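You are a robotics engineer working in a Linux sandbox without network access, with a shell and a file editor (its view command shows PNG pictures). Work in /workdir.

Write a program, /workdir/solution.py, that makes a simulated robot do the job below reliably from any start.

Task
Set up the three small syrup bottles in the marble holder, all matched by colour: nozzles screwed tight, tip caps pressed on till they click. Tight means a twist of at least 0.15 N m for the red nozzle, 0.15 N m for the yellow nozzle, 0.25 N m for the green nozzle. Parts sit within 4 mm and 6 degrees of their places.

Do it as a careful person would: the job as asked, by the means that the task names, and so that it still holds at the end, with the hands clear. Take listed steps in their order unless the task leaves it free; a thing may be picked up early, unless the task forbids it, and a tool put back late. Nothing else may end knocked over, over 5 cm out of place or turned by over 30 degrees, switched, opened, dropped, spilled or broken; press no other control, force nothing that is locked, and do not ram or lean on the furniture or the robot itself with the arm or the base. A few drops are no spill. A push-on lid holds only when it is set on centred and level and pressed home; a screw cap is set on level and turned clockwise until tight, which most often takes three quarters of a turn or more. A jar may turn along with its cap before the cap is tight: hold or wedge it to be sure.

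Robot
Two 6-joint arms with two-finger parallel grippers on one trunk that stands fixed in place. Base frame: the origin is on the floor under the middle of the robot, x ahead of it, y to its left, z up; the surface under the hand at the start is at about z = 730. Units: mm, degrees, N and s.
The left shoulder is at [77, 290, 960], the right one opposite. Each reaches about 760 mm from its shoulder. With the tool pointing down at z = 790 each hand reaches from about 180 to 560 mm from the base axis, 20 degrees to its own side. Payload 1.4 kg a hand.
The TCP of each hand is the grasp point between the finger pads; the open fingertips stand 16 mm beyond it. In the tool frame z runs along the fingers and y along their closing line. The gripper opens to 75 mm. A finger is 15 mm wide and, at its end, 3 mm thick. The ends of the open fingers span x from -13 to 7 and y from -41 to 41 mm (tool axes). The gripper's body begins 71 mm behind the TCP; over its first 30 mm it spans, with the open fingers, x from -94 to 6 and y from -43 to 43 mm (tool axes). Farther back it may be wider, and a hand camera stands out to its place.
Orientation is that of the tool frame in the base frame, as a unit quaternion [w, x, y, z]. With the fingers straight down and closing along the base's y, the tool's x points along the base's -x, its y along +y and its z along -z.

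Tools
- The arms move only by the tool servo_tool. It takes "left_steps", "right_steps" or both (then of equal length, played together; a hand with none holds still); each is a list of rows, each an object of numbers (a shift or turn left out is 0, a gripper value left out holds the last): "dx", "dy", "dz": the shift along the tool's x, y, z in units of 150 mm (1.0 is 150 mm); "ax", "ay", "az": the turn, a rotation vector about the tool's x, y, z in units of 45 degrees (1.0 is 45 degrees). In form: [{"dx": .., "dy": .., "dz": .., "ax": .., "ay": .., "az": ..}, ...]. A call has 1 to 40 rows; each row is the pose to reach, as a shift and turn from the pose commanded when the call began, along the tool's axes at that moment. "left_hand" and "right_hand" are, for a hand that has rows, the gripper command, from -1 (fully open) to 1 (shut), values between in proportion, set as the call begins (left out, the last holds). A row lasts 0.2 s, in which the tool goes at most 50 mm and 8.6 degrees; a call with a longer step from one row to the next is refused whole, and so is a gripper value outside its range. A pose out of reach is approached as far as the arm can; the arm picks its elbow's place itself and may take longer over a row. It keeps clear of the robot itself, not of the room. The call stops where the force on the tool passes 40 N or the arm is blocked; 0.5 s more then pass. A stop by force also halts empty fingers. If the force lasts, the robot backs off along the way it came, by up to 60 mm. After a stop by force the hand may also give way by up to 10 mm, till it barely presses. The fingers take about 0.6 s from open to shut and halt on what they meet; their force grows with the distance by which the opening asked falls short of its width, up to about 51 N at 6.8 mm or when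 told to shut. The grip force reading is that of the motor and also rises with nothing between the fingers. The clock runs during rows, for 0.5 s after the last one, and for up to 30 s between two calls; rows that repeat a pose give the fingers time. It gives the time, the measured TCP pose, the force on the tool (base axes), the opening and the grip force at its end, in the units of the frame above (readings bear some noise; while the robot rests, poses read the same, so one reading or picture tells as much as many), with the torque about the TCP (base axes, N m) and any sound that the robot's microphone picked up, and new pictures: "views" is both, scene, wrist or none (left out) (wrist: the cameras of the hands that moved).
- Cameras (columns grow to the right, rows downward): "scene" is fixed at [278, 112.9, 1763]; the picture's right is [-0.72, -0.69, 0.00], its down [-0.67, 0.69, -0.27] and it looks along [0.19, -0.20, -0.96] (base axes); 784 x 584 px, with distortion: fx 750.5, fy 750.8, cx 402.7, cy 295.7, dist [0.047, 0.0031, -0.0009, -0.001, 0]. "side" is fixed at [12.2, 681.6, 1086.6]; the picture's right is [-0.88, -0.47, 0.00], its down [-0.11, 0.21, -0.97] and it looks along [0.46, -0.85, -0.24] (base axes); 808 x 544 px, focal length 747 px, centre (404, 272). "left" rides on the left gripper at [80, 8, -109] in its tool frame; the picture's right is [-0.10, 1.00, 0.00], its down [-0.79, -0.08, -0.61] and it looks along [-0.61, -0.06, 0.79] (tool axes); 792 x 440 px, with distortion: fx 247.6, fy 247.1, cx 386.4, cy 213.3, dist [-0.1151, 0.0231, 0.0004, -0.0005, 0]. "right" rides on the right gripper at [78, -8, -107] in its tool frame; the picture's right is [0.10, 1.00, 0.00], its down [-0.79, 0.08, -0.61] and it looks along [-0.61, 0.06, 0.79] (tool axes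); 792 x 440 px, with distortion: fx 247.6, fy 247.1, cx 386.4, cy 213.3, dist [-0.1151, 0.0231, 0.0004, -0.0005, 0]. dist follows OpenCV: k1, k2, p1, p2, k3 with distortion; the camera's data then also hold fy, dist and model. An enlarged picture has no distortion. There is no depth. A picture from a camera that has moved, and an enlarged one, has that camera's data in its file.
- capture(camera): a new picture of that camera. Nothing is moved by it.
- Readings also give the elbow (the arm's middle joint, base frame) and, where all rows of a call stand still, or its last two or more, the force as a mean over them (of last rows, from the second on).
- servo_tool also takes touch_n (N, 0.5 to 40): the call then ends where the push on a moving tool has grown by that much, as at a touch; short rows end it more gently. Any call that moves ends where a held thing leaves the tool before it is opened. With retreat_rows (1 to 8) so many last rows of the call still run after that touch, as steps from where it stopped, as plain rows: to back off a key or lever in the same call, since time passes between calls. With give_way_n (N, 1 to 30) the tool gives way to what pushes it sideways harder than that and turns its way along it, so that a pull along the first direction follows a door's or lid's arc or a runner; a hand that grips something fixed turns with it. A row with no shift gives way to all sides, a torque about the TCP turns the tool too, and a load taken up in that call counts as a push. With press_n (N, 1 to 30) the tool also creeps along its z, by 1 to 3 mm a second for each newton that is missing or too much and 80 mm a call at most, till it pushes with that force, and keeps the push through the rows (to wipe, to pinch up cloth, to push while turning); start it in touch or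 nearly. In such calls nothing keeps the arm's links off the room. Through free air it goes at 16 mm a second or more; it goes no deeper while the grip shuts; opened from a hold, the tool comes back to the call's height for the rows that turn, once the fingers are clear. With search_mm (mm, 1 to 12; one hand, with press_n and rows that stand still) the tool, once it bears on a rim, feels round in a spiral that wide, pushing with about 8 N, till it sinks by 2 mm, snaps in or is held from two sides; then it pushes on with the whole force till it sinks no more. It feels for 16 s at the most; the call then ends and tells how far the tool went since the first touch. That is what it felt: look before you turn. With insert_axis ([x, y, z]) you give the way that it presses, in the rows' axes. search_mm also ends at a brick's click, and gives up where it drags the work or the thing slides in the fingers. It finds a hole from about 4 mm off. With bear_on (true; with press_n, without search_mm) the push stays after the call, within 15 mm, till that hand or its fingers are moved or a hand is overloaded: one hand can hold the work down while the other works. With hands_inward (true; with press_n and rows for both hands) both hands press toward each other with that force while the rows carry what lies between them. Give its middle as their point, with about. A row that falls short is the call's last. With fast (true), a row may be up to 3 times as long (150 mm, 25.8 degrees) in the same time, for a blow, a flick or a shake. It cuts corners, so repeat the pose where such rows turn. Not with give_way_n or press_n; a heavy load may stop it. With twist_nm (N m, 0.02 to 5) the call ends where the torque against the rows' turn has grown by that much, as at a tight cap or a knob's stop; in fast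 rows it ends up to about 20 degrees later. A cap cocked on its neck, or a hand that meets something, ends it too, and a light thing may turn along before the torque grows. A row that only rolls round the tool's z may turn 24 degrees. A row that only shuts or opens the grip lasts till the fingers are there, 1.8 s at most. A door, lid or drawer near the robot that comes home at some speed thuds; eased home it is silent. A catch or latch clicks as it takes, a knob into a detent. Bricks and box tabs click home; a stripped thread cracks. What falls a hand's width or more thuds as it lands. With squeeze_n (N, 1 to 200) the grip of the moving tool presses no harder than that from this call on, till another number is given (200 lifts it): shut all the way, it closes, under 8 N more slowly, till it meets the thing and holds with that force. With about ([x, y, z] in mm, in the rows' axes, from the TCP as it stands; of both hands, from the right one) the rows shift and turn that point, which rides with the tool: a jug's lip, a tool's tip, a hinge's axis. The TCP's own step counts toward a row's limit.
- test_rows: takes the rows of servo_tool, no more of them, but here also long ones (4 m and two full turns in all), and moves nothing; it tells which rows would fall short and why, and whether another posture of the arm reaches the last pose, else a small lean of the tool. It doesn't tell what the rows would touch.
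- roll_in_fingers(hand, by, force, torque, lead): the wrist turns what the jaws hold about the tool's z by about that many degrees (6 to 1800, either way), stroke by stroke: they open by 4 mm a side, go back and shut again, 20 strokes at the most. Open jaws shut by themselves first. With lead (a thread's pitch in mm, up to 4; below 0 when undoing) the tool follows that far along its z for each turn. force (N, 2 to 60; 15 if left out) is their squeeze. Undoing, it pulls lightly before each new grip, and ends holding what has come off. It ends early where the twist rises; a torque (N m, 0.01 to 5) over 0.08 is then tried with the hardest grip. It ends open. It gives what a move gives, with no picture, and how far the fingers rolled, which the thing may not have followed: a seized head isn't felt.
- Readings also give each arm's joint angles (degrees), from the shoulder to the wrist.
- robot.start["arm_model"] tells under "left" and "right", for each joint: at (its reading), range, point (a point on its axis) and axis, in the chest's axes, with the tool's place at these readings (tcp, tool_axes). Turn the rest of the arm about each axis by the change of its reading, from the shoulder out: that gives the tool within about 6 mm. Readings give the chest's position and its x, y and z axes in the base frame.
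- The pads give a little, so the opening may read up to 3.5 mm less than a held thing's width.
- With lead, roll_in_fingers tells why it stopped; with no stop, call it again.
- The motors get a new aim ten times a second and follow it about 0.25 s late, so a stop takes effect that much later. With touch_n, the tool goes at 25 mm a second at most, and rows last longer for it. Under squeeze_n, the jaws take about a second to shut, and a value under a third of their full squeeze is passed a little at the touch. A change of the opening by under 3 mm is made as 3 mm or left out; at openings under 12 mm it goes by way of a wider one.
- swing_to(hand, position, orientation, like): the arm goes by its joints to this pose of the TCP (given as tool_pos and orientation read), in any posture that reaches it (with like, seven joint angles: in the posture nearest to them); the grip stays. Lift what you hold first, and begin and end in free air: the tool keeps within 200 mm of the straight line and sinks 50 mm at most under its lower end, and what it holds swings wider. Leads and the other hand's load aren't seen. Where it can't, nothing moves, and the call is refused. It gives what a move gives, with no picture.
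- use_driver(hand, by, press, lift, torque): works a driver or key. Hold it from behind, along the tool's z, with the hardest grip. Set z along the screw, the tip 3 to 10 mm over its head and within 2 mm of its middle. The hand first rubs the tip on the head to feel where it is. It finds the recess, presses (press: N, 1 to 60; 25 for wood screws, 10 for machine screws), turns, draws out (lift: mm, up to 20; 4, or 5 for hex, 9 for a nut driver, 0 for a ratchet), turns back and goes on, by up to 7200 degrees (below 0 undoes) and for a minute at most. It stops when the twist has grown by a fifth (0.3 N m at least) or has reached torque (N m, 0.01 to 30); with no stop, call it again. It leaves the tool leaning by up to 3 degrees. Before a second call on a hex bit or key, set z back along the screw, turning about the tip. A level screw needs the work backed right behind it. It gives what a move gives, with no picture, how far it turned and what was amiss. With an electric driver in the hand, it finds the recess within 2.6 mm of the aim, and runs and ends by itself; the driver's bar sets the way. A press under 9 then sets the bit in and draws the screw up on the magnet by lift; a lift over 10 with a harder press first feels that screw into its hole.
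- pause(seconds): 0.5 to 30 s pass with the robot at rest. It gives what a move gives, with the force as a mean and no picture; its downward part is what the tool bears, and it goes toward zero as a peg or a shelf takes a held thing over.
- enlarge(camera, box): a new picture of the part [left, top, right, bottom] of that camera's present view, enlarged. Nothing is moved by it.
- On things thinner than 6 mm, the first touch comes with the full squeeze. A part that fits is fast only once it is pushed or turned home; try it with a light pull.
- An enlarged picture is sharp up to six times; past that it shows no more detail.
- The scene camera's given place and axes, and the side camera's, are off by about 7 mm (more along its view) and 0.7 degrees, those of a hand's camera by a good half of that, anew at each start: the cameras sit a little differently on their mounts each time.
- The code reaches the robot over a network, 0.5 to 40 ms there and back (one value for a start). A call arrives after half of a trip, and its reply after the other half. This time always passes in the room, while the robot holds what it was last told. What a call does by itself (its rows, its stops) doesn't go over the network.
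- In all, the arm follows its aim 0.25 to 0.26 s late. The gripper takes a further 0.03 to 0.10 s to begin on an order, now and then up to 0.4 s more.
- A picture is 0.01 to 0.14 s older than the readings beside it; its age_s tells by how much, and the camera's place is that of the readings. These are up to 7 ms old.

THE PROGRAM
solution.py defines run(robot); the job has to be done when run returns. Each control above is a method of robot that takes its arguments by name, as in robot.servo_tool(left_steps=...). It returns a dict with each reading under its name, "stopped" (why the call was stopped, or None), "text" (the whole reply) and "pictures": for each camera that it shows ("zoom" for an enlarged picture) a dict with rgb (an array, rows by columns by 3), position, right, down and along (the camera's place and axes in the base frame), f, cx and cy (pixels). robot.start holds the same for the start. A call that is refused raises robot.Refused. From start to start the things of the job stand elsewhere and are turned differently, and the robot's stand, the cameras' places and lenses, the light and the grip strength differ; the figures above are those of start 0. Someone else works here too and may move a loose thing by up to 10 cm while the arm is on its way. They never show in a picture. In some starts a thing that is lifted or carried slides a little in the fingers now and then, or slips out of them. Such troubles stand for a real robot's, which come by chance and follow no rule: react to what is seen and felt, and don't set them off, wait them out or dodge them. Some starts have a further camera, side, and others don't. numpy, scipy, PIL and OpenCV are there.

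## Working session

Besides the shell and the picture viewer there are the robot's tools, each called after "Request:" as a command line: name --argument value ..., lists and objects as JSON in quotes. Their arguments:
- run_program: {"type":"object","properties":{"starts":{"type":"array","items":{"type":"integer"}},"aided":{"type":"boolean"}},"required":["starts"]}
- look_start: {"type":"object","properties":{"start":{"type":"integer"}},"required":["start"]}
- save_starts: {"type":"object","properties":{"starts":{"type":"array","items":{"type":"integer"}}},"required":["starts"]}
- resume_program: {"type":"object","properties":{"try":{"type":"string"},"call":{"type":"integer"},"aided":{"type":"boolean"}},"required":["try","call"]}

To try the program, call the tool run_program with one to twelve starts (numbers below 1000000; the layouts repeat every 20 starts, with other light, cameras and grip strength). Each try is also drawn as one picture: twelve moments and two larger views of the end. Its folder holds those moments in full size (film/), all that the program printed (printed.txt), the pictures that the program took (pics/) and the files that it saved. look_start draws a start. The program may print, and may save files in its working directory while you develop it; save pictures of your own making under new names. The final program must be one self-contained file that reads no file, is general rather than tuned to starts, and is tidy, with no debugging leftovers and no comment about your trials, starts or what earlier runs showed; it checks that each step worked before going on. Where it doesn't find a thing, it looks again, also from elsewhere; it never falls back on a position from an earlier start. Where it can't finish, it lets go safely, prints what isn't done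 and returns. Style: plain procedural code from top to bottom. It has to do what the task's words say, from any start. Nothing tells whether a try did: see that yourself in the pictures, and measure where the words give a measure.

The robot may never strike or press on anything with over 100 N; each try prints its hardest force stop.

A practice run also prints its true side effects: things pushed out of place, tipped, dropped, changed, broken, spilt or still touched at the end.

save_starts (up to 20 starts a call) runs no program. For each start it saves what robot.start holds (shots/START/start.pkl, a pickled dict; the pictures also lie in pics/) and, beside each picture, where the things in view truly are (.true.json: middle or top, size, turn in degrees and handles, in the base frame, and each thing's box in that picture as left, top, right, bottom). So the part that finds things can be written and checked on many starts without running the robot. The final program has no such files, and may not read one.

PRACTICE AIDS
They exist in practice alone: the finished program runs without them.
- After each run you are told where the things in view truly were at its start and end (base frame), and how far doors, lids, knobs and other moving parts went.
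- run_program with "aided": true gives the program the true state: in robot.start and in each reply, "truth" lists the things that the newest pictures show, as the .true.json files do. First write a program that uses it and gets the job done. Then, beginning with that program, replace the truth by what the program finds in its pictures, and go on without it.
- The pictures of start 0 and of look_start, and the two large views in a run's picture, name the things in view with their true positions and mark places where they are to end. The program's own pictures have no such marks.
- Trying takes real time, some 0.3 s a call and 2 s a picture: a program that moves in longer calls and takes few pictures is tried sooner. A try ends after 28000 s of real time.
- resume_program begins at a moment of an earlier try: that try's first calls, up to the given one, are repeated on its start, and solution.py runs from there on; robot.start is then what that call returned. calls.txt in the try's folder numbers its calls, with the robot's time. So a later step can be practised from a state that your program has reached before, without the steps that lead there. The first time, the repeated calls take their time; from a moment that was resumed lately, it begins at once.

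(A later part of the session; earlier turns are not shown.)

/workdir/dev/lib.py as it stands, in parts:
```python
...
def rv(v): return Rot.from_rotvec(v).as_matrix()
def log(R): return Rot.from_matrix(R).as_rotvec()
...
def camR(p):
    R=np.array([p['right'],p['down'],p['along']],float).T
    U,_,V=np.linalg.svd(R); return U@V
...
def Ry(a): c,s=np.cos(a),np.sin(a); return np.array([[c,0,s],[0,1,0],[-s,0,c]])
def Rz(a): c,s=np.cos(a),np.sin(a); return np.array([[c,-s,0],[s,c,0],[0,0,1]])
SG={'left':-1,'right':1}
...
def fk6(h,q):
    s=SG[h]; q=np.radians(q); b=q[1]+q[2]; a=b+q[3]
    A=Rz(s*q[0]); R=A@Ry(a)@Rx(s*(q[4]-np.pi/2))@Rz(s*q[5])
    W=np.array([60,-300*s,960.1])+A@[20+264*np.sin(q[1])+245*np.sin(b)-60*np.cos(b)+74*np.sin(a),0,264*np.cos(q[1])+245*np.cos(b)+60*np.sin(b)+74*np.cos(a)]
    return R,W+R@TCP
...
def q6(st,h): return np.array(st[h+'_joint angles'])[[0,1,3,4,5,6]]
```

View /workdir/dev/v.png

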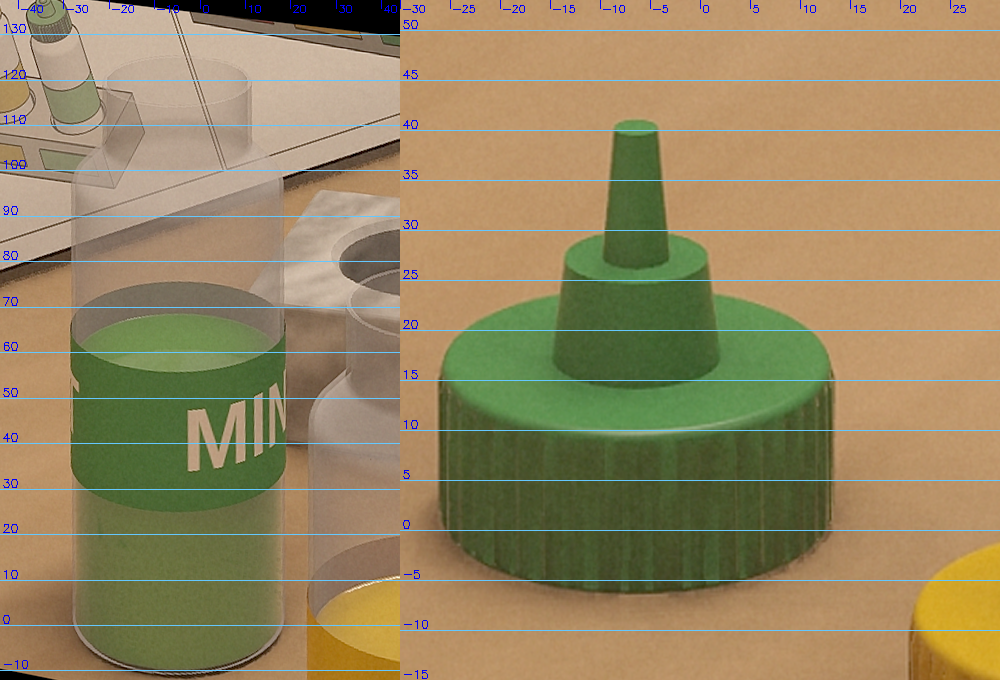

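```bash
cd /workdir/dev; cat > vis.py <<'E'
from lib import *
UP=np.array([0,0,1.]); TABLE=730.
NOZZLE=[[(19.5,0),(19.5,14.4),(18.4,15.5)],[(8.3,15.5),(7.0,25.7)],[(3.3,25.7),(2.2,38.6)]]
CAP=[[(7,-10),(7,9.6),(6.6,10)]]
LABEL=[[(23.4,36),(23.4,66)]]
BOTTLE=[[(23.3,0),(23.3,96),(16,107)],[(16,107),(16,120)]]
HUE={'red':(1,0),'green':(-1,0),'yellow':(0,-1),'white':(-.3,1)}
def make_view(pic,ground):
    img=cv2.GaussianBlur(pic['rgb'].astype(np.float32),(0,0),0.7)/np.float32(ground)
    return dict(img=img,f=np.array([pic['f'],pic.get('fy',pic['f'])]),c=np.array([pic['cx'],pic['cy']])-PXO,dist=pic.get('dist',np.zeros(5)))
PXO=0.5
def to_pixels(view,xy):
    k1,k2,p1,p2,k3=view['dist']; x,y=xy[...,0],xy[...,1]; r2=x*x+y*y; g=1+r2*(k1+r2*(k2+r2*k3))
    return np.stack([x*g+2*p1*x*y+p2*(r2+2*x*x),y*g+p1*(r2+2*y*y)+2*p2*x*y],-1)*view['f']+view['c']
def flat(X): return X[...,:2]/np.maximum(X[...,2:],1.0)
def chroma(rgb):
    L=np.log(np.maximum(rgb,0)+0.07); return np.stack([L[...,0]-L[...,1],L[...,2]-L[...,1]],-1)
def ring(r,z,a):
    c,s=np.cos(a),np.sin(a); return np.c_[r*c,r*s,np.full(len(a),z)],np.c_[-s,c,0*a],np.c_[c,s,0*a]
ANG=np.arange(48)*np.pi/24
def rim_lines(profile,eye,band=False):
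    rho,az=np.hypot(eye[0],eye[1]),np.arctan2(eye[1],eye[0]); a=ANG+az
    pts=np.array([(0,profile[0][1])]+profile+[(0,profile[-1][1])],float); d=np.diff(pts,axis=0); nrm=np.c_[d[:,1],-d[:,0]]/np.hypot(*d.T)[:,None]
    face=nrm[:,:1]*(rho*np.cos(ANG)-pts[:-1,:1])+nrm[:,1:]*(eye[2]-pts[:-1,1:])>0
    out=[]
    for k in range(1,len(pts)-1):
        keep=face[1] if band else face[k-1]!=face[k]
        every=max(1,int(10/pts[k,0])); keep=keep&(np.arange(48)%every==0)
        P,T,O=ring(*pts[k],a[keep]); m=nrm[k-1]+nrm[k]
        out.append((P,T,UP*m[1]+O*m[0]*(not band)))
    for k in range(1,len(pts)-2):
        c=(pts[k,0]-nrm[k,1]*(eye[2]-pts[k,1])/nrm[k,0])/rho; n=int(np.hypot(*d[k])/2)
        for b in ([az+np.arccos(c),az-np.arccos(c)] if abs(c)<1 and n else []):
            e=np.array([np.cos(b),np.sin(b),0]); rz=pts[k]+d[k]*(np.arange(n)[:,None]+.5)/n
            out.append((rz[:,:1]*e+rz[:,1:]*UP,np.tile(d[k,0]*e+d[k,1]*UP,(n,1)),np.tile(nrm[k,0]*e+nrm[k,1]*UP,(n,1))))
    return [np.vstack(x) for x in zip(*out)]
def solid(profile): return np.vstack([ring(r,z,ANG[::2])[0] for r,z in profile])
def within(corners,xy,margin=0.):
    hull=cv2.convexHull(np.float32(corners))[:,0].astype(float); e=np.roll(hull,-1,0)-hull
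    n=np.c_[e[:,1],-e[:,0]]/(np.hypot(*e.T)[:,None]+1e-12)
    return (xy@n.T-(hull*n).sum(1)).max(-1)<margin
HOLD=dict(L=114.5,W=37.5,H=36.,pitch=72.,r=24.8)
def contour(kind,R,t):
    eye=-R.T@t
    if kind=='holder':
        out=[]; L,W,H=HOLD['L'],HOLD['W'],HOLD['H']
        for s in (-1,1):
            x=np.linspace(-108,108,22); y=np.linspace(-31,31,10)
            out.append((np.c_[x,0*x+s*W,0*x+H],np.tile([1.,0,0],(22,1)),np.tile([0,s,0.],(22,1))))
            out.append((np.c_[0*y+s*L,y,0*y+H],np.tile([0,1.,0],(10,1)),np.tile([s,0,0.],(10,1))))
        for k in (-1,0,1):
            P,T,O=ring(HOLD['r'],H,ANG[::2]); out.append((P+[k*HOLD['pitch'],0,0],T,-O))
        return [np.vstack(x) for x in zip(*out)]
    shape={'nozzle':NOZZLE,'cap':CAP,'bottle':LABEL}[kind]; out=[]
    for pr in shape:
        P,T,O=rim_lines(pr,eye,kind=='bottle'); keep=np.ones(len(P),bool)
        for o in shape:
            if o is not pr: keep&=~within(flat(solid(o)@R.T+t),flat(P@R.T+t),0.8/np.linalg.norm(t))
        out.append((P[keep],T[keep],O[keep]))
    return [np.vstack(x) for x in zip(*out)]
def finger_solids(gap):
    out=[]
    for s in (-1,1):
        for pts in ([(7,16,3),(-3,16,3),(7,0,7),(-20,0,7)],[(7,0,7),(-20,0,7),(7,-45,25),(-60,-33,20),(-94,-50,25),(7,-70,25),(-94,-70,25)]):
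            out.append(np.array([(x,s*(gap/2+k*w),z) for x,z,w in pts for k in (0,1)]))
    out.append(np.array([(x,y,z) for x in(-94,7) for y in(-45,45) for z in(-57,-90)],float))
    return out
def find_edges(view,kind,colour,R,t,reach,hide=()):
    P,T,O=contour(kind,R,t); X=P@R.T+t; xy=flat(X); f=view['f'][0]
    tan=flat(X+0.01*T@R.T)-xy; n=np.c_[tan[:,1],-tan[:,0]]; n/=np.hypot(*n.T)[:,None]+1e-15
    n*=np.sign(((flat(X+0.01*O@R.T)-xy)*n).sum(1))[:,None]
    step=max(0.5,reach/14)/f; w=max(2,int(round(max(1.6,0.35*f/np.linalg.norm(t))/f/step))); m=int(reach/f/step)+2*w
    s=np.arange(-m,m+1)*step; px=to_pixels(view,xy[:,None]+s[:,None]*n[:,None]).astype(np.float32); H,W=view['img'].shape[:2]
    seen=(X[:,2]>25)&(np.hypot(*xy.T)<2.1)&((px>0)&(px<[W-1,H-1])).all((1,2))
    for h in hide: seen&=~within(h[0],xy,h[1])
    rgb=cv2.remap(view['img'],px[...,0],px[...,1],cv2.INTER_LINEAR)
    if kind=='holder': score=np.log(rgb[...,2]+.07)
    else: score=np.tanh(chroma(rgb)@HUE[colour]/1.2)
    cum=np.c_[np.zeros(len(P)),np.cumsum(score,1)]; k=np.arange(2*w,2*m+1-2*w)
    inner=(cum[:,k]-cum[:,k-w])/w; drop=inner-(cum[:,k+w+1]-cum[:,k+1])/w
    best=(drop*(1-0.4*((k-m)/(m-2*w+1))**2)).argmax(1); i=np.arange(len(P))
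    good=seen&(drop[i,best]>0.08)&(best>0)&(best<len(k)-1)
    if kind!='holder': good&=inner[i,best]>0.12
    win=rgb[i[:,None],k[best][:,None]+np.arange(-w-1,w+2)]; a,b=win[:,0],win[:,-1]
    alpha=np.clip(((win-b[:,None])*(a-b)[:,None]).sum(2)/(((a-b)**2).sum(1)[:,None]+1e-9),0,1)
    off=s[k[best]]+(alpha.sum(1)-w-1.5)*step
    return dict(P=P[good],n=n[good],d=((xy*n).sum(1)+off)[good],seen=int(seen.sum()),total=len(P),xy=xy[good]+n[good]*off[good,None],all=xy[seen])
def draw(view,im,e,k=1):
    for p in to_pixels(view,e['all']): cv2.circle(im,tuple(((p+.5)*k*16-8).astype(int)),12,(255,0,0),-1,cv2.LINE_AA,4)
    for p in to_pixels(view,e['xy']): cv2.circle(im,tuple(((p+.5)*k*16-8).astype(int)),12,(255,255,255),-1,cv2.LINE_AA,4)
NAMES={'syrup holder':('holder','white')}
for c,b in (('red','hibiscus'),('yellow','tea'),('green','mint')):
    NAMES[f'small {b} syrup bottle']=('bottle',c); NAMES[f'{c} nozzle']=('nozzle',c); NAMES[f'{c} tip cap']=('cap',c)
def true_things(truth):
    out={}
    for t in truth:
        if t['name'] in NAMES:
            k=NAMES[t['name']]; c=np.array(t['centre']); R=Rz(np.radians(t['yaw']))
            if k[0]=='cap': R=R@Ry(np.radians(t['tilt']))
            else: c[2]=TABLE
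            out[k]=(R,c)
    return out
def mount(h):
    s=SG[h]; R=np.array([[0.0975*s,0.9952,0],[-0.7875,0.077*s,-0.6115],[-0.6086,0.0597*s,0.7912]]).T; U,_,V=np.linalg.svd(R)
    return U@V,np.array([80,-8.*s,-109.])
E
cat > t4.py <<'E'
from vis import *
import sys
def ground_of(p):
    im=p['rgb'].reshape(-1,3).astype(float); ok=(im[:,0]>im[:,1])&(im[:,1]>im[:,2]*1.15)&(im[:,0]>100); return np.median(im[ok],0)
def fit_cam(view,things,Rc,c,hide,sched=(24,16,10,6,4,3,3),kinds=('nozzle','bottle','holder')):
    f=view['f'][0]; R0,c0=Rc.copy(),c.copy()
    for reach in sched:
        E=[(k,find_edges(view,*k,Rc.T@R,Rc.T@(t-c),reach,hide)) for k,(R,t) in things.items() if k[0] in kinds]
        X=np.vstack([e['P']@things[k][0].T+things[k][1] for k,e in E]); n=np.vstack([e['n'] for k,e in E]); d=np.hstack([e['d'] for k,e in E])
        def res(x):
            R=rv(x[:3]/300)@Rc; cc=c+x[3:]
            return np.r_[((flat((X-cc)@R)*n).sum(1)-d)*f/(reach/8),log(R@R0.T)/0.05,(cc-c0)/8]
        s=least_squares(res,np.zeros(6),loss='cauchy'); Rc=rv(s.x[:3]/300)@Rc; c=c+s.x[3:]
    r=s.fun[:-6]*reach/8
    return Rc,c,E,r
if __name__=='__main__':
  out={}
  for run in ('007_start0','007_start5','007_start10'):
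    L=pickle.load(open(f'../runs/{run}/log.pkl','rb')); st=pickle.load(open(f'../runs/{run}/start.pkl','rb')); things=true_things(st['truth']); rec=[]
    for j,e in enumerate(L[1:]):
        p=e['pic']; h=e['cam']; g=ground_of(p); view=make_view(p,g)
        Rt,pt=fk6(h,q6(e['state'],h)); Rp=camR(p); cp=np.array(p['position']); Rm,cm=Rt.T@Rp,Rt.T@(cp-pt)
        hide=[(flat((S-cm)@Rm),0.04) for S in finger_solids(75)]
        best=None
        for w in [np.zeros(3)]+list(np.eye(3)*.05)+list(-np.eye(3)*.05):
            r=fit_cam(view,things,rv(w)@Rp,cp,hide); sc=(abs(r[3])<.6).sum()
            if best is None or sc>best[0]: best=(sc,r)
            if sc>0.7*sum(x['seen'] for k,x in r[2]): break
        Rc,c,E,r=best[1]
        rec.append(dict(h=h,q=q6(e['state'],h),Rc=Rc,c=c,Rm=Rm,cm=cm,n=best[0],seen=sum(x['seen'] for k,x in E),E=E,j=j+1))
        if j%5==0: print(run,j,h,g,best[0],rec[-1]['seen'],'med %.2f'%np.median(abs(r)),np.degrees(log(Rc@Rp.T)),c-cp)
        if j==22 and run=='007_start0':
            im=cv2.resize(p['rgb'][:,:,::-1],None,fx=2,fy=2,interpolation=cv2.INTER_CUBIC)
            for k,x in E: draw(view,im,x,2)
            cv2.imwrite('v.png',im[:640,200:1400])
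    out[run]=rec
  pickle.dump(out,open('cams.pkl','wb'))
E
time timeout 500 python3 t4.py
```

```text
007_start0 0 right [164. 131.  89.] 210 274 med 0.27 [ 0.9  -1.45  0.34] [-8.46 -6.46  5.27]
007_start0 5 right [148. 118.  78.] 298 430 med 0.29 [ 0.65 -0.79  0.36] [-12.47  -1.04   7.3 ]
007_start0 10 right [155. 123.  84.] 355 522 med 0.29 [ 0.52 -1.49  0.33] [-11.28  -4.63   7.57]
007_start0 15 right [118.  91.  61.] 253 336 med 0.27 [ 0.89 -0.39 -0.45] [-13.04  -2.52   3.15]
007_start0 20 left [162. 124.  83.] 318 454 med 0.28 [-2.64  1.02  0.4 ] [-2.15  0.55 -8.47]
007_start0 25 left [130.  95.  62.] 145 218 med 0.23 [-0.99  2.51  0.72] [ 3.26 10.31 -8.95]
007_start0 30 left [158. 121.  80.] 306 415 med 0.30 [-1.8   1.52  0.32] [-0.48  0.42 -4.14]
007_start0 35 left [164. 127.  85.] 272 352 med 0.33 [1.01 2.24 1.36] [  5.02  10.5  -13.99]
007_start5 0 right [169. 138.  96.] 261 324 med 0.26 [ 0.67 -0.99  5.35] [ 3.49 -5.18 -0.59]
007_start5 5 right [176. 142.  97.] 381 498 med 0.29 [-0.22 -0.6   5.62] [ -5.33 -10.54   1.34]
007_start5 10 right [179. 143.  99.] 317 442 med 0.28 [ 1.11 -1.33  5.43] [ -4.88 -11.69   1.76]
007_start5 15 right [128. 101.  69.] 241 338 med 0.33 [-3.2   1.77  3.57] [-0.13  0.31  4.5 ]
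007_start5 20 left [153. 122.  85.] 191 285 med 0.26 [ 0.83 -0.44  0.78] [ 5.33  2.12 -2.36]Traceback (most recent call last):
  File "/workdir/dev/t4.py", line 26, in <module>
    r=fit_cam(view,things,rv(w)@Rp,cp,hide); sc=(abs(r[3])<.6).sum()
  File "/workdir/dev/t4.py", line 8, in fit_cam
    E=[(k,find_edges(view,*k,Rc.T@R,Rc.T@(t-c),reach,hide)) for k,(R,t) in things.items() if k[0] in kinds]
          ~~~~~~~~~~^^^^^^^^^^^^^^^^^^^^^^^^^^^^^^^^^^^^^^
  File "/workdir/dev/vis.py", line 76, in find_edges
    rgb=cv2.remap(view['img'],px[...,0],px[...,1],cv2.INTER_LINEAR)
cv2.error: OpenCV(4.12.0) /io/opencv/modules/imgproc/src/imgwarp.cpp:1703: error: (-215:Assertion failed) !_map1.empty() in function 'remap'


real	0m26.536s
user	0m26.150s
sys	0m0.380s
```

View /workdir/dev/v.png

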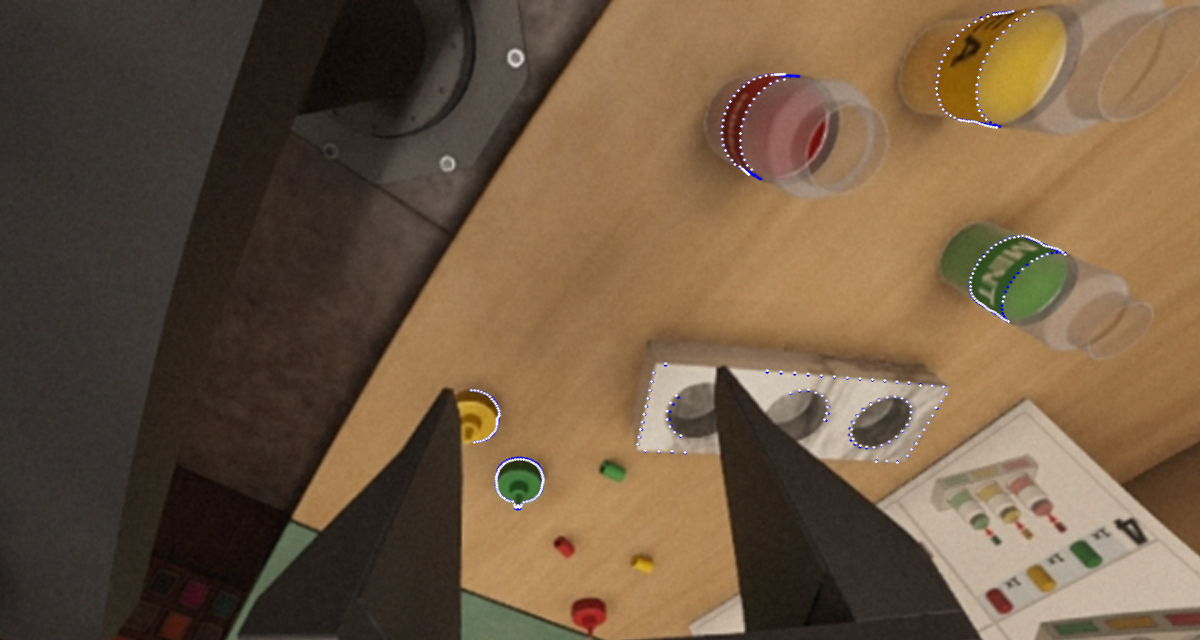

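```bash
cd /workdir/dev; python3 - <<'E'
s=open('vis.py').read()
s=s.replace("    P,T,O=contour(kind,R,t); X=P@R.T+t;","    P,T,O=contour(kind,R,t)\n    if not len(P): return dict(P=P,n=np.zeros((0,2)),d=np.zeros(0),seen=0,total=0,xy=np.zeros((0,2)),all=np.zeros((0,2)))\n    X=P@R.T+t;")
open('vis.py','w').write(s)
E
timeout 500 python3 t4.py >/dev/null; cat > t5.py <<'E'
from vis import *
C=pickle.load(open('cams.pkl','rb'))
MASS=[(1,0.0)]
def grav(h,q):
    # torque shapes: d(height)/dq of elbow, wrist and hand masses
    def hts(q):
        r=np.radians(q); b=r[1]+r[2]; R,p=fk6(h,q)
        return np.array([264*np.cos(r[1]),264*np.cos(r[1])+245*np.cos(b)+60*np.sin(b),(p+R@[-44,0,-110])[2]])
    J=np.array([(hts(q+np.eye(6)[i]*.01)-hts(q))/np.radians(.01) for i in range(6)])
    return -J@[1.5,1.0,1.0]*9.81e-3
for run,rec in C.items():
  for h in SG:
    D=[r for r in rec if r['h']==h and r['n']>0.5*r['seen'] and r['n']>150]
    Q=np.array([r['q'] for r in D]); G=np.array([grav(h,q) for q in Q]); S=np.sign(np.diff(np.vstack([Q[:1],Q]),axis=0))
    for name,extra in (('off',0),('flex',1),('flex+back',2),('flex+sign',3)):
        def res(x):
            o=[]
            for r,g,sg in zip(D,G,S):
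                dq=x[:6]+(extra>0)*x[12:18]*g+(extra==2)*x[18:24]*sg+(extra==3)*x[18:24]*np.tanh(g/.05)
                R,p=fk6(h,r['q']+dq); Rm,cm=mount(h); Rc=R@rv(np.radians(x[6:9]))@Rm; c=p+R@(cm+x[9:12])
                o.append(np.r_[np.degrees(log(r['Rc']@Rc.T))*4,r['c']-c])
            return np.r_[np.ravel(o),x[:6]/5,x[6:9]/.4,x[9:12]/3,x[12:]/2]
        s=least_squares(res,np.zeros(24),loss='soft_l1'); e=s.fun[:-24].reshape(-1,6)
        print(run[4:],h[0],name,len(D),'rms rot %.2f pos %.2f'%(np.sqrt((e[:,:3]**2).mean())/4,np.sqrt((e[:,3:]**2).mean())),*( [s.x[:6],s.x[6:12].round(1),s.x[12:18],s.x[18:]] if extra in(1,) else [s.x[18:]] if extra>1 else []))
E
timeout 500 python3 t5.py
```

```text
start0 l off 18 rms rot 0.27 pos 1.92
start0 l flex 18 rms rot 0.26 pos 1.87 [-1.17 -0.3   2.02 -0.11 -2.19 -0.22] [ 0.2  0.1  0.1  0.  -2.2  5.1] [-0.    0.02 -0.23  0.93 -0.4   0.  ] [0. 0. 0. 0. 0. 0.]
start0 l flex+back 18 rms rot 0.24 pos 1.86 [-0.09 -0.17 -0.1   0.02  0.01 -0.1 ]
start0 l flex+sign 18 rms rot 0.27 pos 1.83 [-0.   -0.03  0.36  0.29  0.14  0.  ]
start0 r off 18 rms rot 0.30 pos 2.57
start0 r flex 18 rms rot 0.29 pos 2.48 [-0.05 -1.55  1.22 -3.45 -0.96 -0.39] [  1.    0.3  -0.    7.6   0.5 -13.5] [-0.    0.07  0.24  0.31 -0.58  0.  ] [0. 0. 0. 0. 0. 0.]
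start0 r flex+back 18 rms rot 0.29 pos 2.31 [-0.02 -0.17 -0.16  0.09 -0.08 -0.21]
start0 r flex+sign 18 rms rot 0.30 pos 2.46 [-0.   -0.21  0.19  0.09  0.01  0.  ]
start5 l off 18 rms rot 0.41 pos 1.85
start5 l flex 18 rms rot 0.40 pos 1.81 [ 0.82 -0.52 -0.72 -0.8   2.1   1.05] [-0.1  0.1 -0.1 -2.1  3.5  2.3] [ 0.    0.06  0.22 -0.05  0.37  0.  ] [0. 0. 0. 0. 0. 0.]
start5 l flex+back 18 rms rot 0.40 pos 1.80 [-0.02  0.08  0.02 -0.03  0.01  0.01]
start5 l flex+sign 18 rms rot 0.41 pos 1.77 [ 0.   -0.07 -0.06  0.16  0.02  0.  ]
start5 r off 18 rms rot 0.44 pos 2.56
start5 r flex 18 rms rot 0.40 pos 2.57 [-0.02 -1.13  1.49 -2.12 -0.85 -5.52] [ 0.3  0.1 -0.1  1.4  2.3 -7.7] [-0.    0.05  0.07  0.32 -1.91  0.  ] [0. 0. 0. 0. 0. 0.]
start5 r flex+back 18 rms rot 0.40 pos 2.54 [ 0.05  0.09  0.02  0.   -0.07 -0.16]
start5 r flex+sign 18 rms rot 0.41 pos 2.55 [ 0.   -0.15  0.19  0.26  0.04  0.  ]
start10 l off 19 rms rot 0.25 pos 2.58
start10 l flex 19 rms rot 0.27 pos 2.46 [ 0.33  0.99  1.41  2.33  2.61 -0.35] [-0.4  0.2  0.1 -2.7 -2.  -2.2] [-0.   -0.02 -0.56  1.12 -0.3   0.  ] [0. 0. 0. 0. 0. 0.]
start10 l flex+back 19 rms rot 0.26 pos 2.30 [-0.18  0.17  0.15  0.09 -0.02 -0.12]
start10 l flex+sign 19 rms rot 0.27 pos 2.47 [0.   0.14 0.26 0.16 0.11 0.  ]
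start10 r off 19 rms rot 0.30 pos 5.71
start10 r flex 19 rms rot 0.33 pos 5.22 [ 1.24 -4.94  3.57 -9.27  0.37  3.94] [ -0.   -0.4   0.   12.4  -0.9 -18. ] [0.   0.19 0.6  1.41 0.   0.  ] [0. 0. 0. 0. 0. 0.]
start10 r flex+back 19 rms rot 0.33 pos 5.18 [-0.07 -0.11  0.04  0.03 -0.09 -0.15]
start10 r flex+sign 19 rms rot 0.36 pos 5.10 [-0.   -0.57  0.52  0.4   0.35  0.  ]
```

```bash
cd /workdir/dev; cat > t6.py <<'E'
from vis import *
import scipy.linalg as sl
C=pickle.load(open('cams.pkl','rb'))
# joint bundle over all three runs: cameras, things, shape corrections
shape=['noz r','noz h','lab r','lab lo','lab hi','hold L','hold W','hold H','pitch','well r','px0','py0','bias']
rows=[];idx={};
def I(k,n=1):
    if k not in idx: idx[k]=np.arange(n)+sum(len(v) for v in idx.values())
    return idx[k]
for s in shape: I(s)
blocks=[]
for run,rec in C.items():
    things=true_things(pickle.load(open(f'../runs/{run}/start.pkl','rb'))['truth'])
    for r in rec:
        r['ok']=r['n']>0.55*r['seen'] and r['n']>150
        if not r['ok']: continue
        for k,e in r['E']:
            if len(e['P'])<8: continue
            R,t=things[k]; P=e['P']; Xw=P@R.T+t; X=(Xw-r['c'])@r['Rc']; xy=flat(X); n=e['n']
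            g=np.c_[n,-(n*xy).sum(1)]/X[:,2:]*247.6@r['Rc'].T; res=((xy*n).sum(1)-e['d'])*247.6; gl=g@R
            cols=[(I((run,r['j']),6),np.c_[-np.cross(Xw-r['c'],g),-g]),(I((run,k),3),np.c_[g[:,:2],np.cross(Xw-t,g)[:,2]*(k[0]=='holder')/100]),(I('px0'),n[:,:1]),(I('py0'),n[:,1:]),(I('bias'),np.ones((len(P),1))*(k[0]!='holder'))]
            rad=P*[1,1,0]; rad=rad/(np.linalg.norm(rad,axis=1)[:,None]+1e-9); gr=(gl*rad).sum(1)
            add=lambda nm,v: cols.append((I(nm),v[:,None]))
            if k[0]=='nozzle': add('noz r',gr*(P[:,2]<15.6)); add('noz h',gl[:,2]*(P[:,2]>14)*(P[:,2]<15.6))
            if k[0]=='bottle': add('lab r',gr); add('lab lo',gl[:,2]*(P[:,2]<36.1)); add('lab hi',gl[:,2]*(P[:,2]>65.9))
            if k[0]=='holder':
                eL=abs(P[:,0])>114; eW=abs(P[:,1])>37; w=~eL&~eW; kk=np.round(P[:,0]/72); rr=(P-np.c_[kk*72,0*kk,P[:,2]])/24.8
                add('hold L',gl[:,0]*np.sign(P[:,0])*eL); add('hold W',gl[:,1]*np.sign(P[:,1])*eW); add('hold H',gl[:,2]); add('pitch',gl[:,0]*kk*w); add('well r',(gl*rr).sum(1)*w)
            blocks.append((np.hstack([c[0] for c in cols]),np.hstack([c[1] for c in cols]),res,k))
N=sum(len(v) for v in idx.values()); x=np.zeros(N)
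for it in range(12):
    H=np.zeros((N,N)); b=np.zeros(N); allr={}
    for ii,J,res,k in blocks:
        rr=res+J@x[ii]; w=1/(1+(rr/.35)**2)/.35**2/3; H[np.ix_(ii,ii)]+=J.T@(J*w[:,None]); b[ii]-=J.T@(w*res); allr.setdefault(k,[]).extend(rr)
    for k,ii in idx.items(): H[ii,ii]+=1/(0.35**2) if len(ii)==3 else 1/25 if len(ii)==1 else 1e-4
    x=np.linalg.solve(H,b)
Cov=np.linalg.inv(H)
print({s:(round(x[idx[s]][0],2),round(Cov[idx[s],idx[s]][0]**.5,2)) for s in shape}.__repr__().replace('np.float64',''))
print({k:round(float(np.median(np.abs(v))),2) for k,v in allr.items()})
for run,rec in C.items():
    print(run,[x[ii].round(1).tolist() for k,ii in idx.items() if k[0]==run and len(ii)==3])
    for r in rec:
        if r['ok']:
            ii=idx[(run,r['j'])]; r['Rc']=rv(x[ii[:3]])@r['Rc']; r['c']=r['c']+x[ii[3:]]; r['H']=H[np.ix_(ii,ii)]
pickle.dump(C,open('cams2.pkl','wb'))
E
timeout 500 python3 t6.py
cat > t7.py <<'E'
from vis import *
C=pickle.load(open('cams2.pkl','rb'))
def grav(h,q):
    def hts(q):
        r=np.radians(q); b=r[1]+r[2]; R,p=fk6(h,q)
        return np.array([264*np.cos(r[1]),264*np.cos(r[1])+245*np.cos(b)+60*np.sin(b),(p+R@[-44,0,-110])[2]])
    J=np.array([(hts(q+np.eye(6)[i]*.01)-hts(q))/np.radians(.01) for i in range(6)])
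    return -J@[1.5,1.0,1.0]*9.81e-3
for run,rec in C.items():
  for h in SG:
    D=[r for r in rec if r['h']==h and r['ok']]
    Q=np.array([r['q'] for r in D]); G=np.array([grav(h,q) for q in Q]); S=np.sign(np.diff(np.vstack([Q[:1],Q]),axis=0))
    Ws=[np.linalg.inv(np.linalg.cholesky(np.linalg.inv(r['H'])+np.diag([.001**2]*3+[.3**2]*3))) for r in D]
    line=''
    for name in ('off','base','flex','back','gain','base+gain','base+flex','base+back'):
        def res(x):
            o=[]
            for r,g,sg,W in zip(D,G,S,Ws):
                dq=x[:6]+('flex' in name)*x[12:18]*g+('back' in name)*x[12:18]*sg+('gain' in name)*x[12:18]*np.radians(r['q']-Q.mean(0))
                R,p=fk6(h,r['q']+dq); Rm,cm=mount(h); Rc=R@rv(np.radians(x[6:9]))@Rm; c=p+R@(cm+x[9:12])
                if 'base' in name: B=rv(np.radians(x[18:21])/2); o0=np.array([60,-300*SG[h],920]); Rc=B@Rc; c=o0+B@(c-o0)+x[21:24]*2
                o.append(W@np.r_[log(r['Rc']@Rc.T),r['c']-c])
            return np.r_[np.ravel(o),x[:6]/5,x[6:9]/.4,x[9:12]/3,x[12:]/2]
        s=least_squares(res,np.zeros(24),loss='soft_l1'); e=s.fun[:-24]
        line+=' %s %.2f'%(name,np.median(abs(e))/.675)
        if name=='base+gain': keep=s.x
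    print(run[4:],h[0],len(D),line); print('     ',keep[:6],keep[6:12].round(1),keep[12:18].round(1),keep[18:].round(1))
E
timeout 500 python3 t7.py
```

```text
{'noz r': ((0.28), (0.02)), 'noz h': ((-0.35), (0.05)), 'lab r': ((0.25), (0.02)), 'lab lo': ((-1.35), (0.1)), 'lab hi': ((-0.97), (0.11)), 'hold L': ((0.32), (0.06)), 'hold W': ((0.54), (0.03)), 'hold H': ((-2.23), (0.07)), 'pitch': ((1.88), (0.05)), 'well r': ((-0.55), (0.02)), 'px0': ((-0.26), (0.07)), 'py0': ((-0.09), (0.09)), 'bias': ((-0.26), (0.01))}
{('holder', 'white'): 0.2, ('bottle', 'green'): 0.18, ('nozzle', 'red'): 0.17, ('nozzle', 'yellow'): 0.18, ('nozzle', 'green'): 0.19, ('bottle', 'red'): 0.16, ('bottle', 'yellow'): 0.19}
007_start0 [[-0.2, -0.1, -0.3], [0.1, 0.4, 0.0], [0.3, -0.2, 0.0], [-0.5, 0.2, 0.0], [0.2, -0.3, 0.0], [0.2, 0.0, 0.0], [-0.1, 0.0, 0.0]]
007_start5 [[-0.2, 0.3, -0.1], [-0.2, 0.2, 0.0], [0.1, -0.6, 0.0], [0.0, 0.3, 0.0], [-0.2, 0.5, 0.0], [0.2, -0.3, 0.0], [0.3, -0.4, 0.0]]
007_start10 [[-0.2, -0.0, 0.0], [-0.5, 0.7, 0.0], [0.3, 0.3, 0.0], [0.1, -0.7, 0.0], [0.2, -0.4, 0.0], [-0.0, -0.9, 0.0], [0.0, 0.9, 0.0]]
start0 l 18  off 3.70 base 1.60 flex 3.32 back 3.31 gain 3.13 base+gain 0.99 base+flex 1.16 base+back 1.01
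      [-0.35  0.5   1.09  0.2  -2.74  0.66] [ 0.4  0.1  0.1  0.3 -2.8  4.5] [-0.1 -0.  -0.4 -0.6 -0.4 -0.2] [ 0.  -2.3  0.   3.3  2.9 -1.3]
start0 r 18  off 3.22 base 1.30 flex 1.88 back 2.40 gain 1.98 base+gain 1.06 base+flex 0.94 base+back 0.98
      [-0.34  0.53 -0.47 -1.37 -0.67 -0.72] [ 0.5  0.4  0.   6.1 -0.7 -8.6] [-0.2  0.1 -0.1 -0.6 -0.4 -0.1] [-0.1 -1.4 -0.  -4.1  0.2 -1.1]
start5 l 17  off 2.41 base 1.53 flex 1.93 back 1.70 gain 1.66 base+gain 1.26 base+flex 1.19 base+back 1.19
      [ 0.48  0.36 -0.01 -0.22  1.61  0.81] [-0.   0.1 -0.1 -2.8  4.1  3.4] [ 0.1  0.  -0.5 -0.7 -0.3 -0.1] [-0.3 -1.8 -0.  -0.4 -0.3 -2.2]
start5 r 18  off 2.67 base 1.30 flex 2.78 back 2.81 gain 2.51 base+gain 0.84 base+flex 1.05 base+back 1.13
      [-0.56  1.48  0.11 -0.97 -1.41 -6.  ] [ 0.2  0.1 -0.   1.9  0.1 -5.7] [-0.2 -0.1 -0.2 -0.5 -0.4 -0.1] [-0.2 -3.  -0.  -1.6  1.7 -0.2]
start10 l 19  off 3.35 base 1.68 flex 2.69 back 2.63 gain 3.26 base+gain 1.18 base+flex 1.14 base+back 1.19
      [ 0.56  0.63 -0.02  2.36  1.99  0.01] [-0.3 -0.   0.1  1.1 -2.4 -5.4] [-0.2  0.2 -0.1 -0.6 -0.4 -0.1] [-0.2 -2.1 -0.   4.8 -0.9 -2. ]
start10 r 19  off 4.83 base 1.46 flex 4.92 back 3.67 gain 4.44 base+gain 1.43 base+flex 1.41 base+back 1.09
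      [-0.    0.08 -0.56 -5.49 -0.32  2.73] [ 0.3 -0.3  0.   8.6 -0.2 -5.8] [-0.3  0.1 -0.2 -0.6 -0.3 -0.2] [ -0.3  -0.3  -0.  -12.8  -2.7   0. ]
```

```bash
cd /workdir/dev; cat > t8.py <<'E'
from vis import *
exec(open('t7.py').read().split('for run,rec in C.items():')[0])
arms=[]
for run,rec in C.items():
  for h in SG:
    A=[r for r in rec if r['h']==h]; Q=np.array([r['q'] for r in A]); prev=ik6(h,np.diag([-1.,1,-1]),np.array([280,-470.*SG[h],960]))
    for r in A:
        R,p=fk6(h,r['q']); R0,p0=fk6(h,prev); w=log(R@R0.T); path=np.array([ik6(h,rv(w*t)@R0,p0+(p-p0)*t) for t in np.linspace(0,1,30)])
        b=np.zeros(6)
        for d in np.diff(path,axis=0): b=np.clip(b+d/.3,-1,1)
        r['S']=b; r['G']=grav(h,r['q']); prev=r['q']
        if r['ok']: r['W']=np.linalg.inv(np.linalg.cholesky(np.linalg.inv(r['H'])+np.diag([.0007**2]*3+[.2**2]*3)))
    arms.append((h,[r for r in A if r['ok']]))
Qm=np.array([0,35,75,70,90,0])
for name in ('T','TB','T flex','T back','T flex back','TB flex back','T flex back sgn','TB flex back sgn gain','T flex back link'):
    def res(z):
        o=[]; y=z[-30:]
        for a,(h,D) in enumerate(arms):
            x=z[18*a:18*a+18]; Rm,cm=mount(h)
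            for r in D:
                dq=x[:6]+('flex' in name)*y[:6]*r['G']+('back' in name)*y[6:12]*r['S']+('sgn' in name)*y[12:18]*np.tanh(r['G']/.1)+('gain' in name)*y[18:24]*np.radians(r['q']-Qm)
                R,p=fk6(h,r['q']+dq); Rc=R@rv(np.radians(x[6:9]))@Rm; c=p+R@(cm+x[9:12]+('link' in name)*y[24:27]*3)+x[12:15]
                if 'B' in name: B=rv(np.radians(x[15:18])); o0=np.array([60,-300*SG[h],920]); Rc=B@Rc; c=o0+B@(c-o0)
                o.append(r['W']@np.r_[log(r['Rc']@Rc.T),r['c']-c])
        pr=[z[18*a:18*a+18]/([4]*6+[.4]*3+[4]*3+[8]*3+[1]*3) for a in range(6)]
        return np.r_[np.ravel(o),np.ravel(pr),y/2]
    z=np.zeros(138)
    for it in range(3):
        f=res(z); J=np.array([(res(z+np.eye(138)[i]*1e-3)-f)/1e-3 for i in range(138)]).T; d=np.zeros(138)
        for _ in range(8):
            w=1/np.sqrt(1+((f+J@d)/1.5)**2) if (_ or it) else np.ones(len(f)); w[-138:]=1; d=-np.linalg.solve(J.T@(J*w[:,None]),J.T@(w*f))
        z+=d
    e=res(z)[:-138]; print(name,'%.2f'%(np.median(abs(e))/.675),[v.round(2).tolist() for v in z[-30:].reshape(5,6) if abs(v).max()>1e-3],flush=True)
    if name=='TB flex back': print(z[:108].reshape(6,18).round(1))
E
timeout 550 python3 t8.py
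```

```text
T 2.92 []
TB 1.85 []
T flex 2.59 [[0.0, 0.05, -0.03, 0.47, 0.09, -0.0]]
T back 2.39 [[-0.09, 0.07, -0.02, -0.06, -0.04, -0.06]]
T flex back 2.27 [[0.0, 0.05, -0.04, 0.39, -0.07, -0.0], [-0.09, 0.0, -0.0, -0.03, -0.06, -0.06]]
TB flex back 1.14 [[0.0, 0.04, 0.03, 0.58, 0.74, -0.0], [-0.1, -0.03, 0.0, -0.03, -0.06, -0.05]]
[[ -0.4   0.4   0.5   0.4  -2.8   0.6   0.4   0.1   0.1  -0.3  -2.8   5.7   5.4   6.2  -2.8   0.   -1.3   0. ]
 [ -0.2   0.2  -0.2  -1.8  -0.7  -0.6   0.5   0.5   0.    5.3  -0.9  -7.6  -8.   -0.    0.1  -0.   -0.8  -0. ]
 [  0.5   0.7  -0.7  -0.2   1.6   0.8  -0.    0.1  -0.1  -3.1   4.4   4.7  -2.2   0.6  -3.4  -0.3  -1.1  -0. ]
 [ -0.4   1.    0.1  -1.1  -1.4  -5.8   0.1   0.2  -0.    1.2  -0.5  -5.1  -3.    3.1   0.   -0.1  -1.6  -0. ]
 [  0.5   0.3   0.3   1.9   1.9  -0.1  -0.4  -0.    0.1   1.   -2.5  -5.5  10.   -2.3  -2.9  -0.1  -1.1  -0. ]
 [  0.1  -0.2  -0.4  -5.8  -0.3   2.8   0.2  -0.2   0.    7.8  -0.3  -4.9 -25.5  -5.8   1.7  -0.1  -0.3   0. ]]
T flex back sgn 2.27 [[0.0, 0.05, -0.06, 0.41, -0.43, -0.0], [-0.09, 0.0, -0.0, -0.03, -0.06, -0.06], [0.0, -0.39, 0.35, -0.0, 0.11, -0.0]]
TB flex back sgn gain 1.05 [[0.0, 0.1, -0.11, 0.67, 1.88, -0.0], [-0.1, -0.01, 0.02, -0.02, -0.06, -0.04], [0.0, -0.12, 0.45, 0.09, 0.06, -0.0], [-0.03, -0.58, -0.04, 0.17, 0.67, -0.03]]
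T flex back link 2.26 [[0.0, 0.05, -0.04, 0.39, -0.09, -0.0], [-0.09, 0.0, -0.0, -0.03, -0.06, -0.06], [0.71, -0.12, -1.1, 0.0, 0.0, 0.0]]
```

```bash
cd /workdir/dev
cat > t9.py <<'E'
from vis import *
L=pickle.load(open('../runs/005_start0/log.pkl','rb'))[5:8]
Rm,cm=mount('left'); Rm=rv(np.radians([.4,.1,.1]))@Rm; cm=cm+[-.3,-2.8,5.7]
for e in L:
    p=e['pic']; gap=e['state']['left_finger_gap']; g=p['rgb'].astype(np.float32).sum(2); g=cv2.resize(cv2.GaussianBlur(g,(0,0),.7),None,fx=4,fy=4)
    m=(g<235).astype(np.uint8); m=cv2.morphologyEx(m,cv2.MORPH_OPEN,np.ones((5,5)))
    n,lab,stt,_=cv2.connectedComponentsWithStats(m)
    for i in np.argsort(-stt[1:,4])[:2]+1:
        ys,xs=np.nonzero(lab==i); top=ys.min(); s=1 if xs[ys<top+8].mean()>1500 else -1
        ray=lambda x,y: Rm@np.array([((x+.5)/4-p['cx'])/p['f'],((y+.5)/4-p['cy'])/p['f'],1])
        far=[];out=[]
        for dy in (0,12,30,60,100,150,200,260,330,400,500,650,800,1000):
            row=xs[ys==top+dy]; a,b=(row.min(),row.max())[::s]
            r=ray(a,top+dy); X=cm+r*(s*gap/2-cm[1])/r[1]; far.append((X[0],X[2]))
            r=ray(b,top+dy); X=cm+r*(7-cm[0])/r[0]; out.append((s*X[1]-gap/2,X[2]))
        if gap>70: print(gap,s,'far',' '.join('%.1f,%.1f'%v for v in far))
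        print(gap,s,'out',' '.join('%.1f,%.1f'%v for v in out))
E
timeout 100 python3 t9.py
```

```text
74.8 1 far 9.1,10.8 5.6,15.4 4.2,15.9 2.2,15.9 -0.4,16.0 -3.7,15.9 -6.3,14.7 -8.6,12.2 -11.3,9.3 -13.9,6.4 -17.6,2.2 -22.0,-5.0 -26.6,-11.5 -31.1,-20.9
74.8 1 out 1.7,14.0 2.3,12.7 2.6,10.8 3.1,7.8 3.8,4.0 4.7,-0.6 5.4,-4.9 6.3,-9.7 7.8,-15.1 9.8,-20.1 12.6,-26.7 16.7,-35.4 18.8,-42.9 14.8,-51.0
74.8 -1 far 9.3,10.3 6.0,14.1 4.7,14.4 2.7,14.2 -0.1,14.4 -3.6,14.3 -5.8,12.4 -8.2,10.0 -11.6,7.8 -13.3,3.7 -17.1,-0.4 -21.8,-7.3 -26.2,-14.1 -31.9,-22.7
74.8 -1 out 1.7,14.1 2.6,13.0 3.0,11.3 3.4,8.5 4.1,4.9 4.8,0.7 5.5,-3.4 6.3,-8.0 7.4,-13.1 9.2,-17.7 11.8,-23.9 15.3,-32.3 18.4,-39.7 18.1,-48.7
39.8 1 out 1.9,14.2 2.6,12.8 2.9,11.0 3.4,8.0 4.1,4.2 4.9,-0.3 5.7,-4.6 6.5,-9.5 7.9,-14.8 10.0,-19.8 12.7,-26.4 16.4,-35.1 19.7,-42.7 22.7,-51.4
39.8 1 out -14.4,20.8 -14.2,19.5 -17.4,18.0 -19.8,15.3 -23.1,11.8 -27.4,7.6 -30.8,3.5 -36.0,-1.0 -35.8,-6.7 -35.3,-12.0 -34.6,-19.1 -33.4,-28.4 -32.8,-36.6 -31.9,-46.1
13.8 1 out -5.6,18.1 1.5,15.8 2.7,13.7 3.3,10.6 4.0,6.7 4.6,2.1 5.4,-2.3 6.3,-7.3 7.3,-12.7 9.3,-17.8 12.1,-24.5 15.9,-33.5 19.3,-41.3 22.7,-50.2Traceback (most recent call last):
  File "/workdir/dev/t9.py", line 13, in <module>
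    row=xs[ys==top+dy]; a,b=(row.min(),row.max())[::s]
                             ~~~~~~~^^
    return umr_minimum(a, axis, None, out, keepdims, initial, where)
ValueError: zero-size array to reduction operation minimum which has no identity
```

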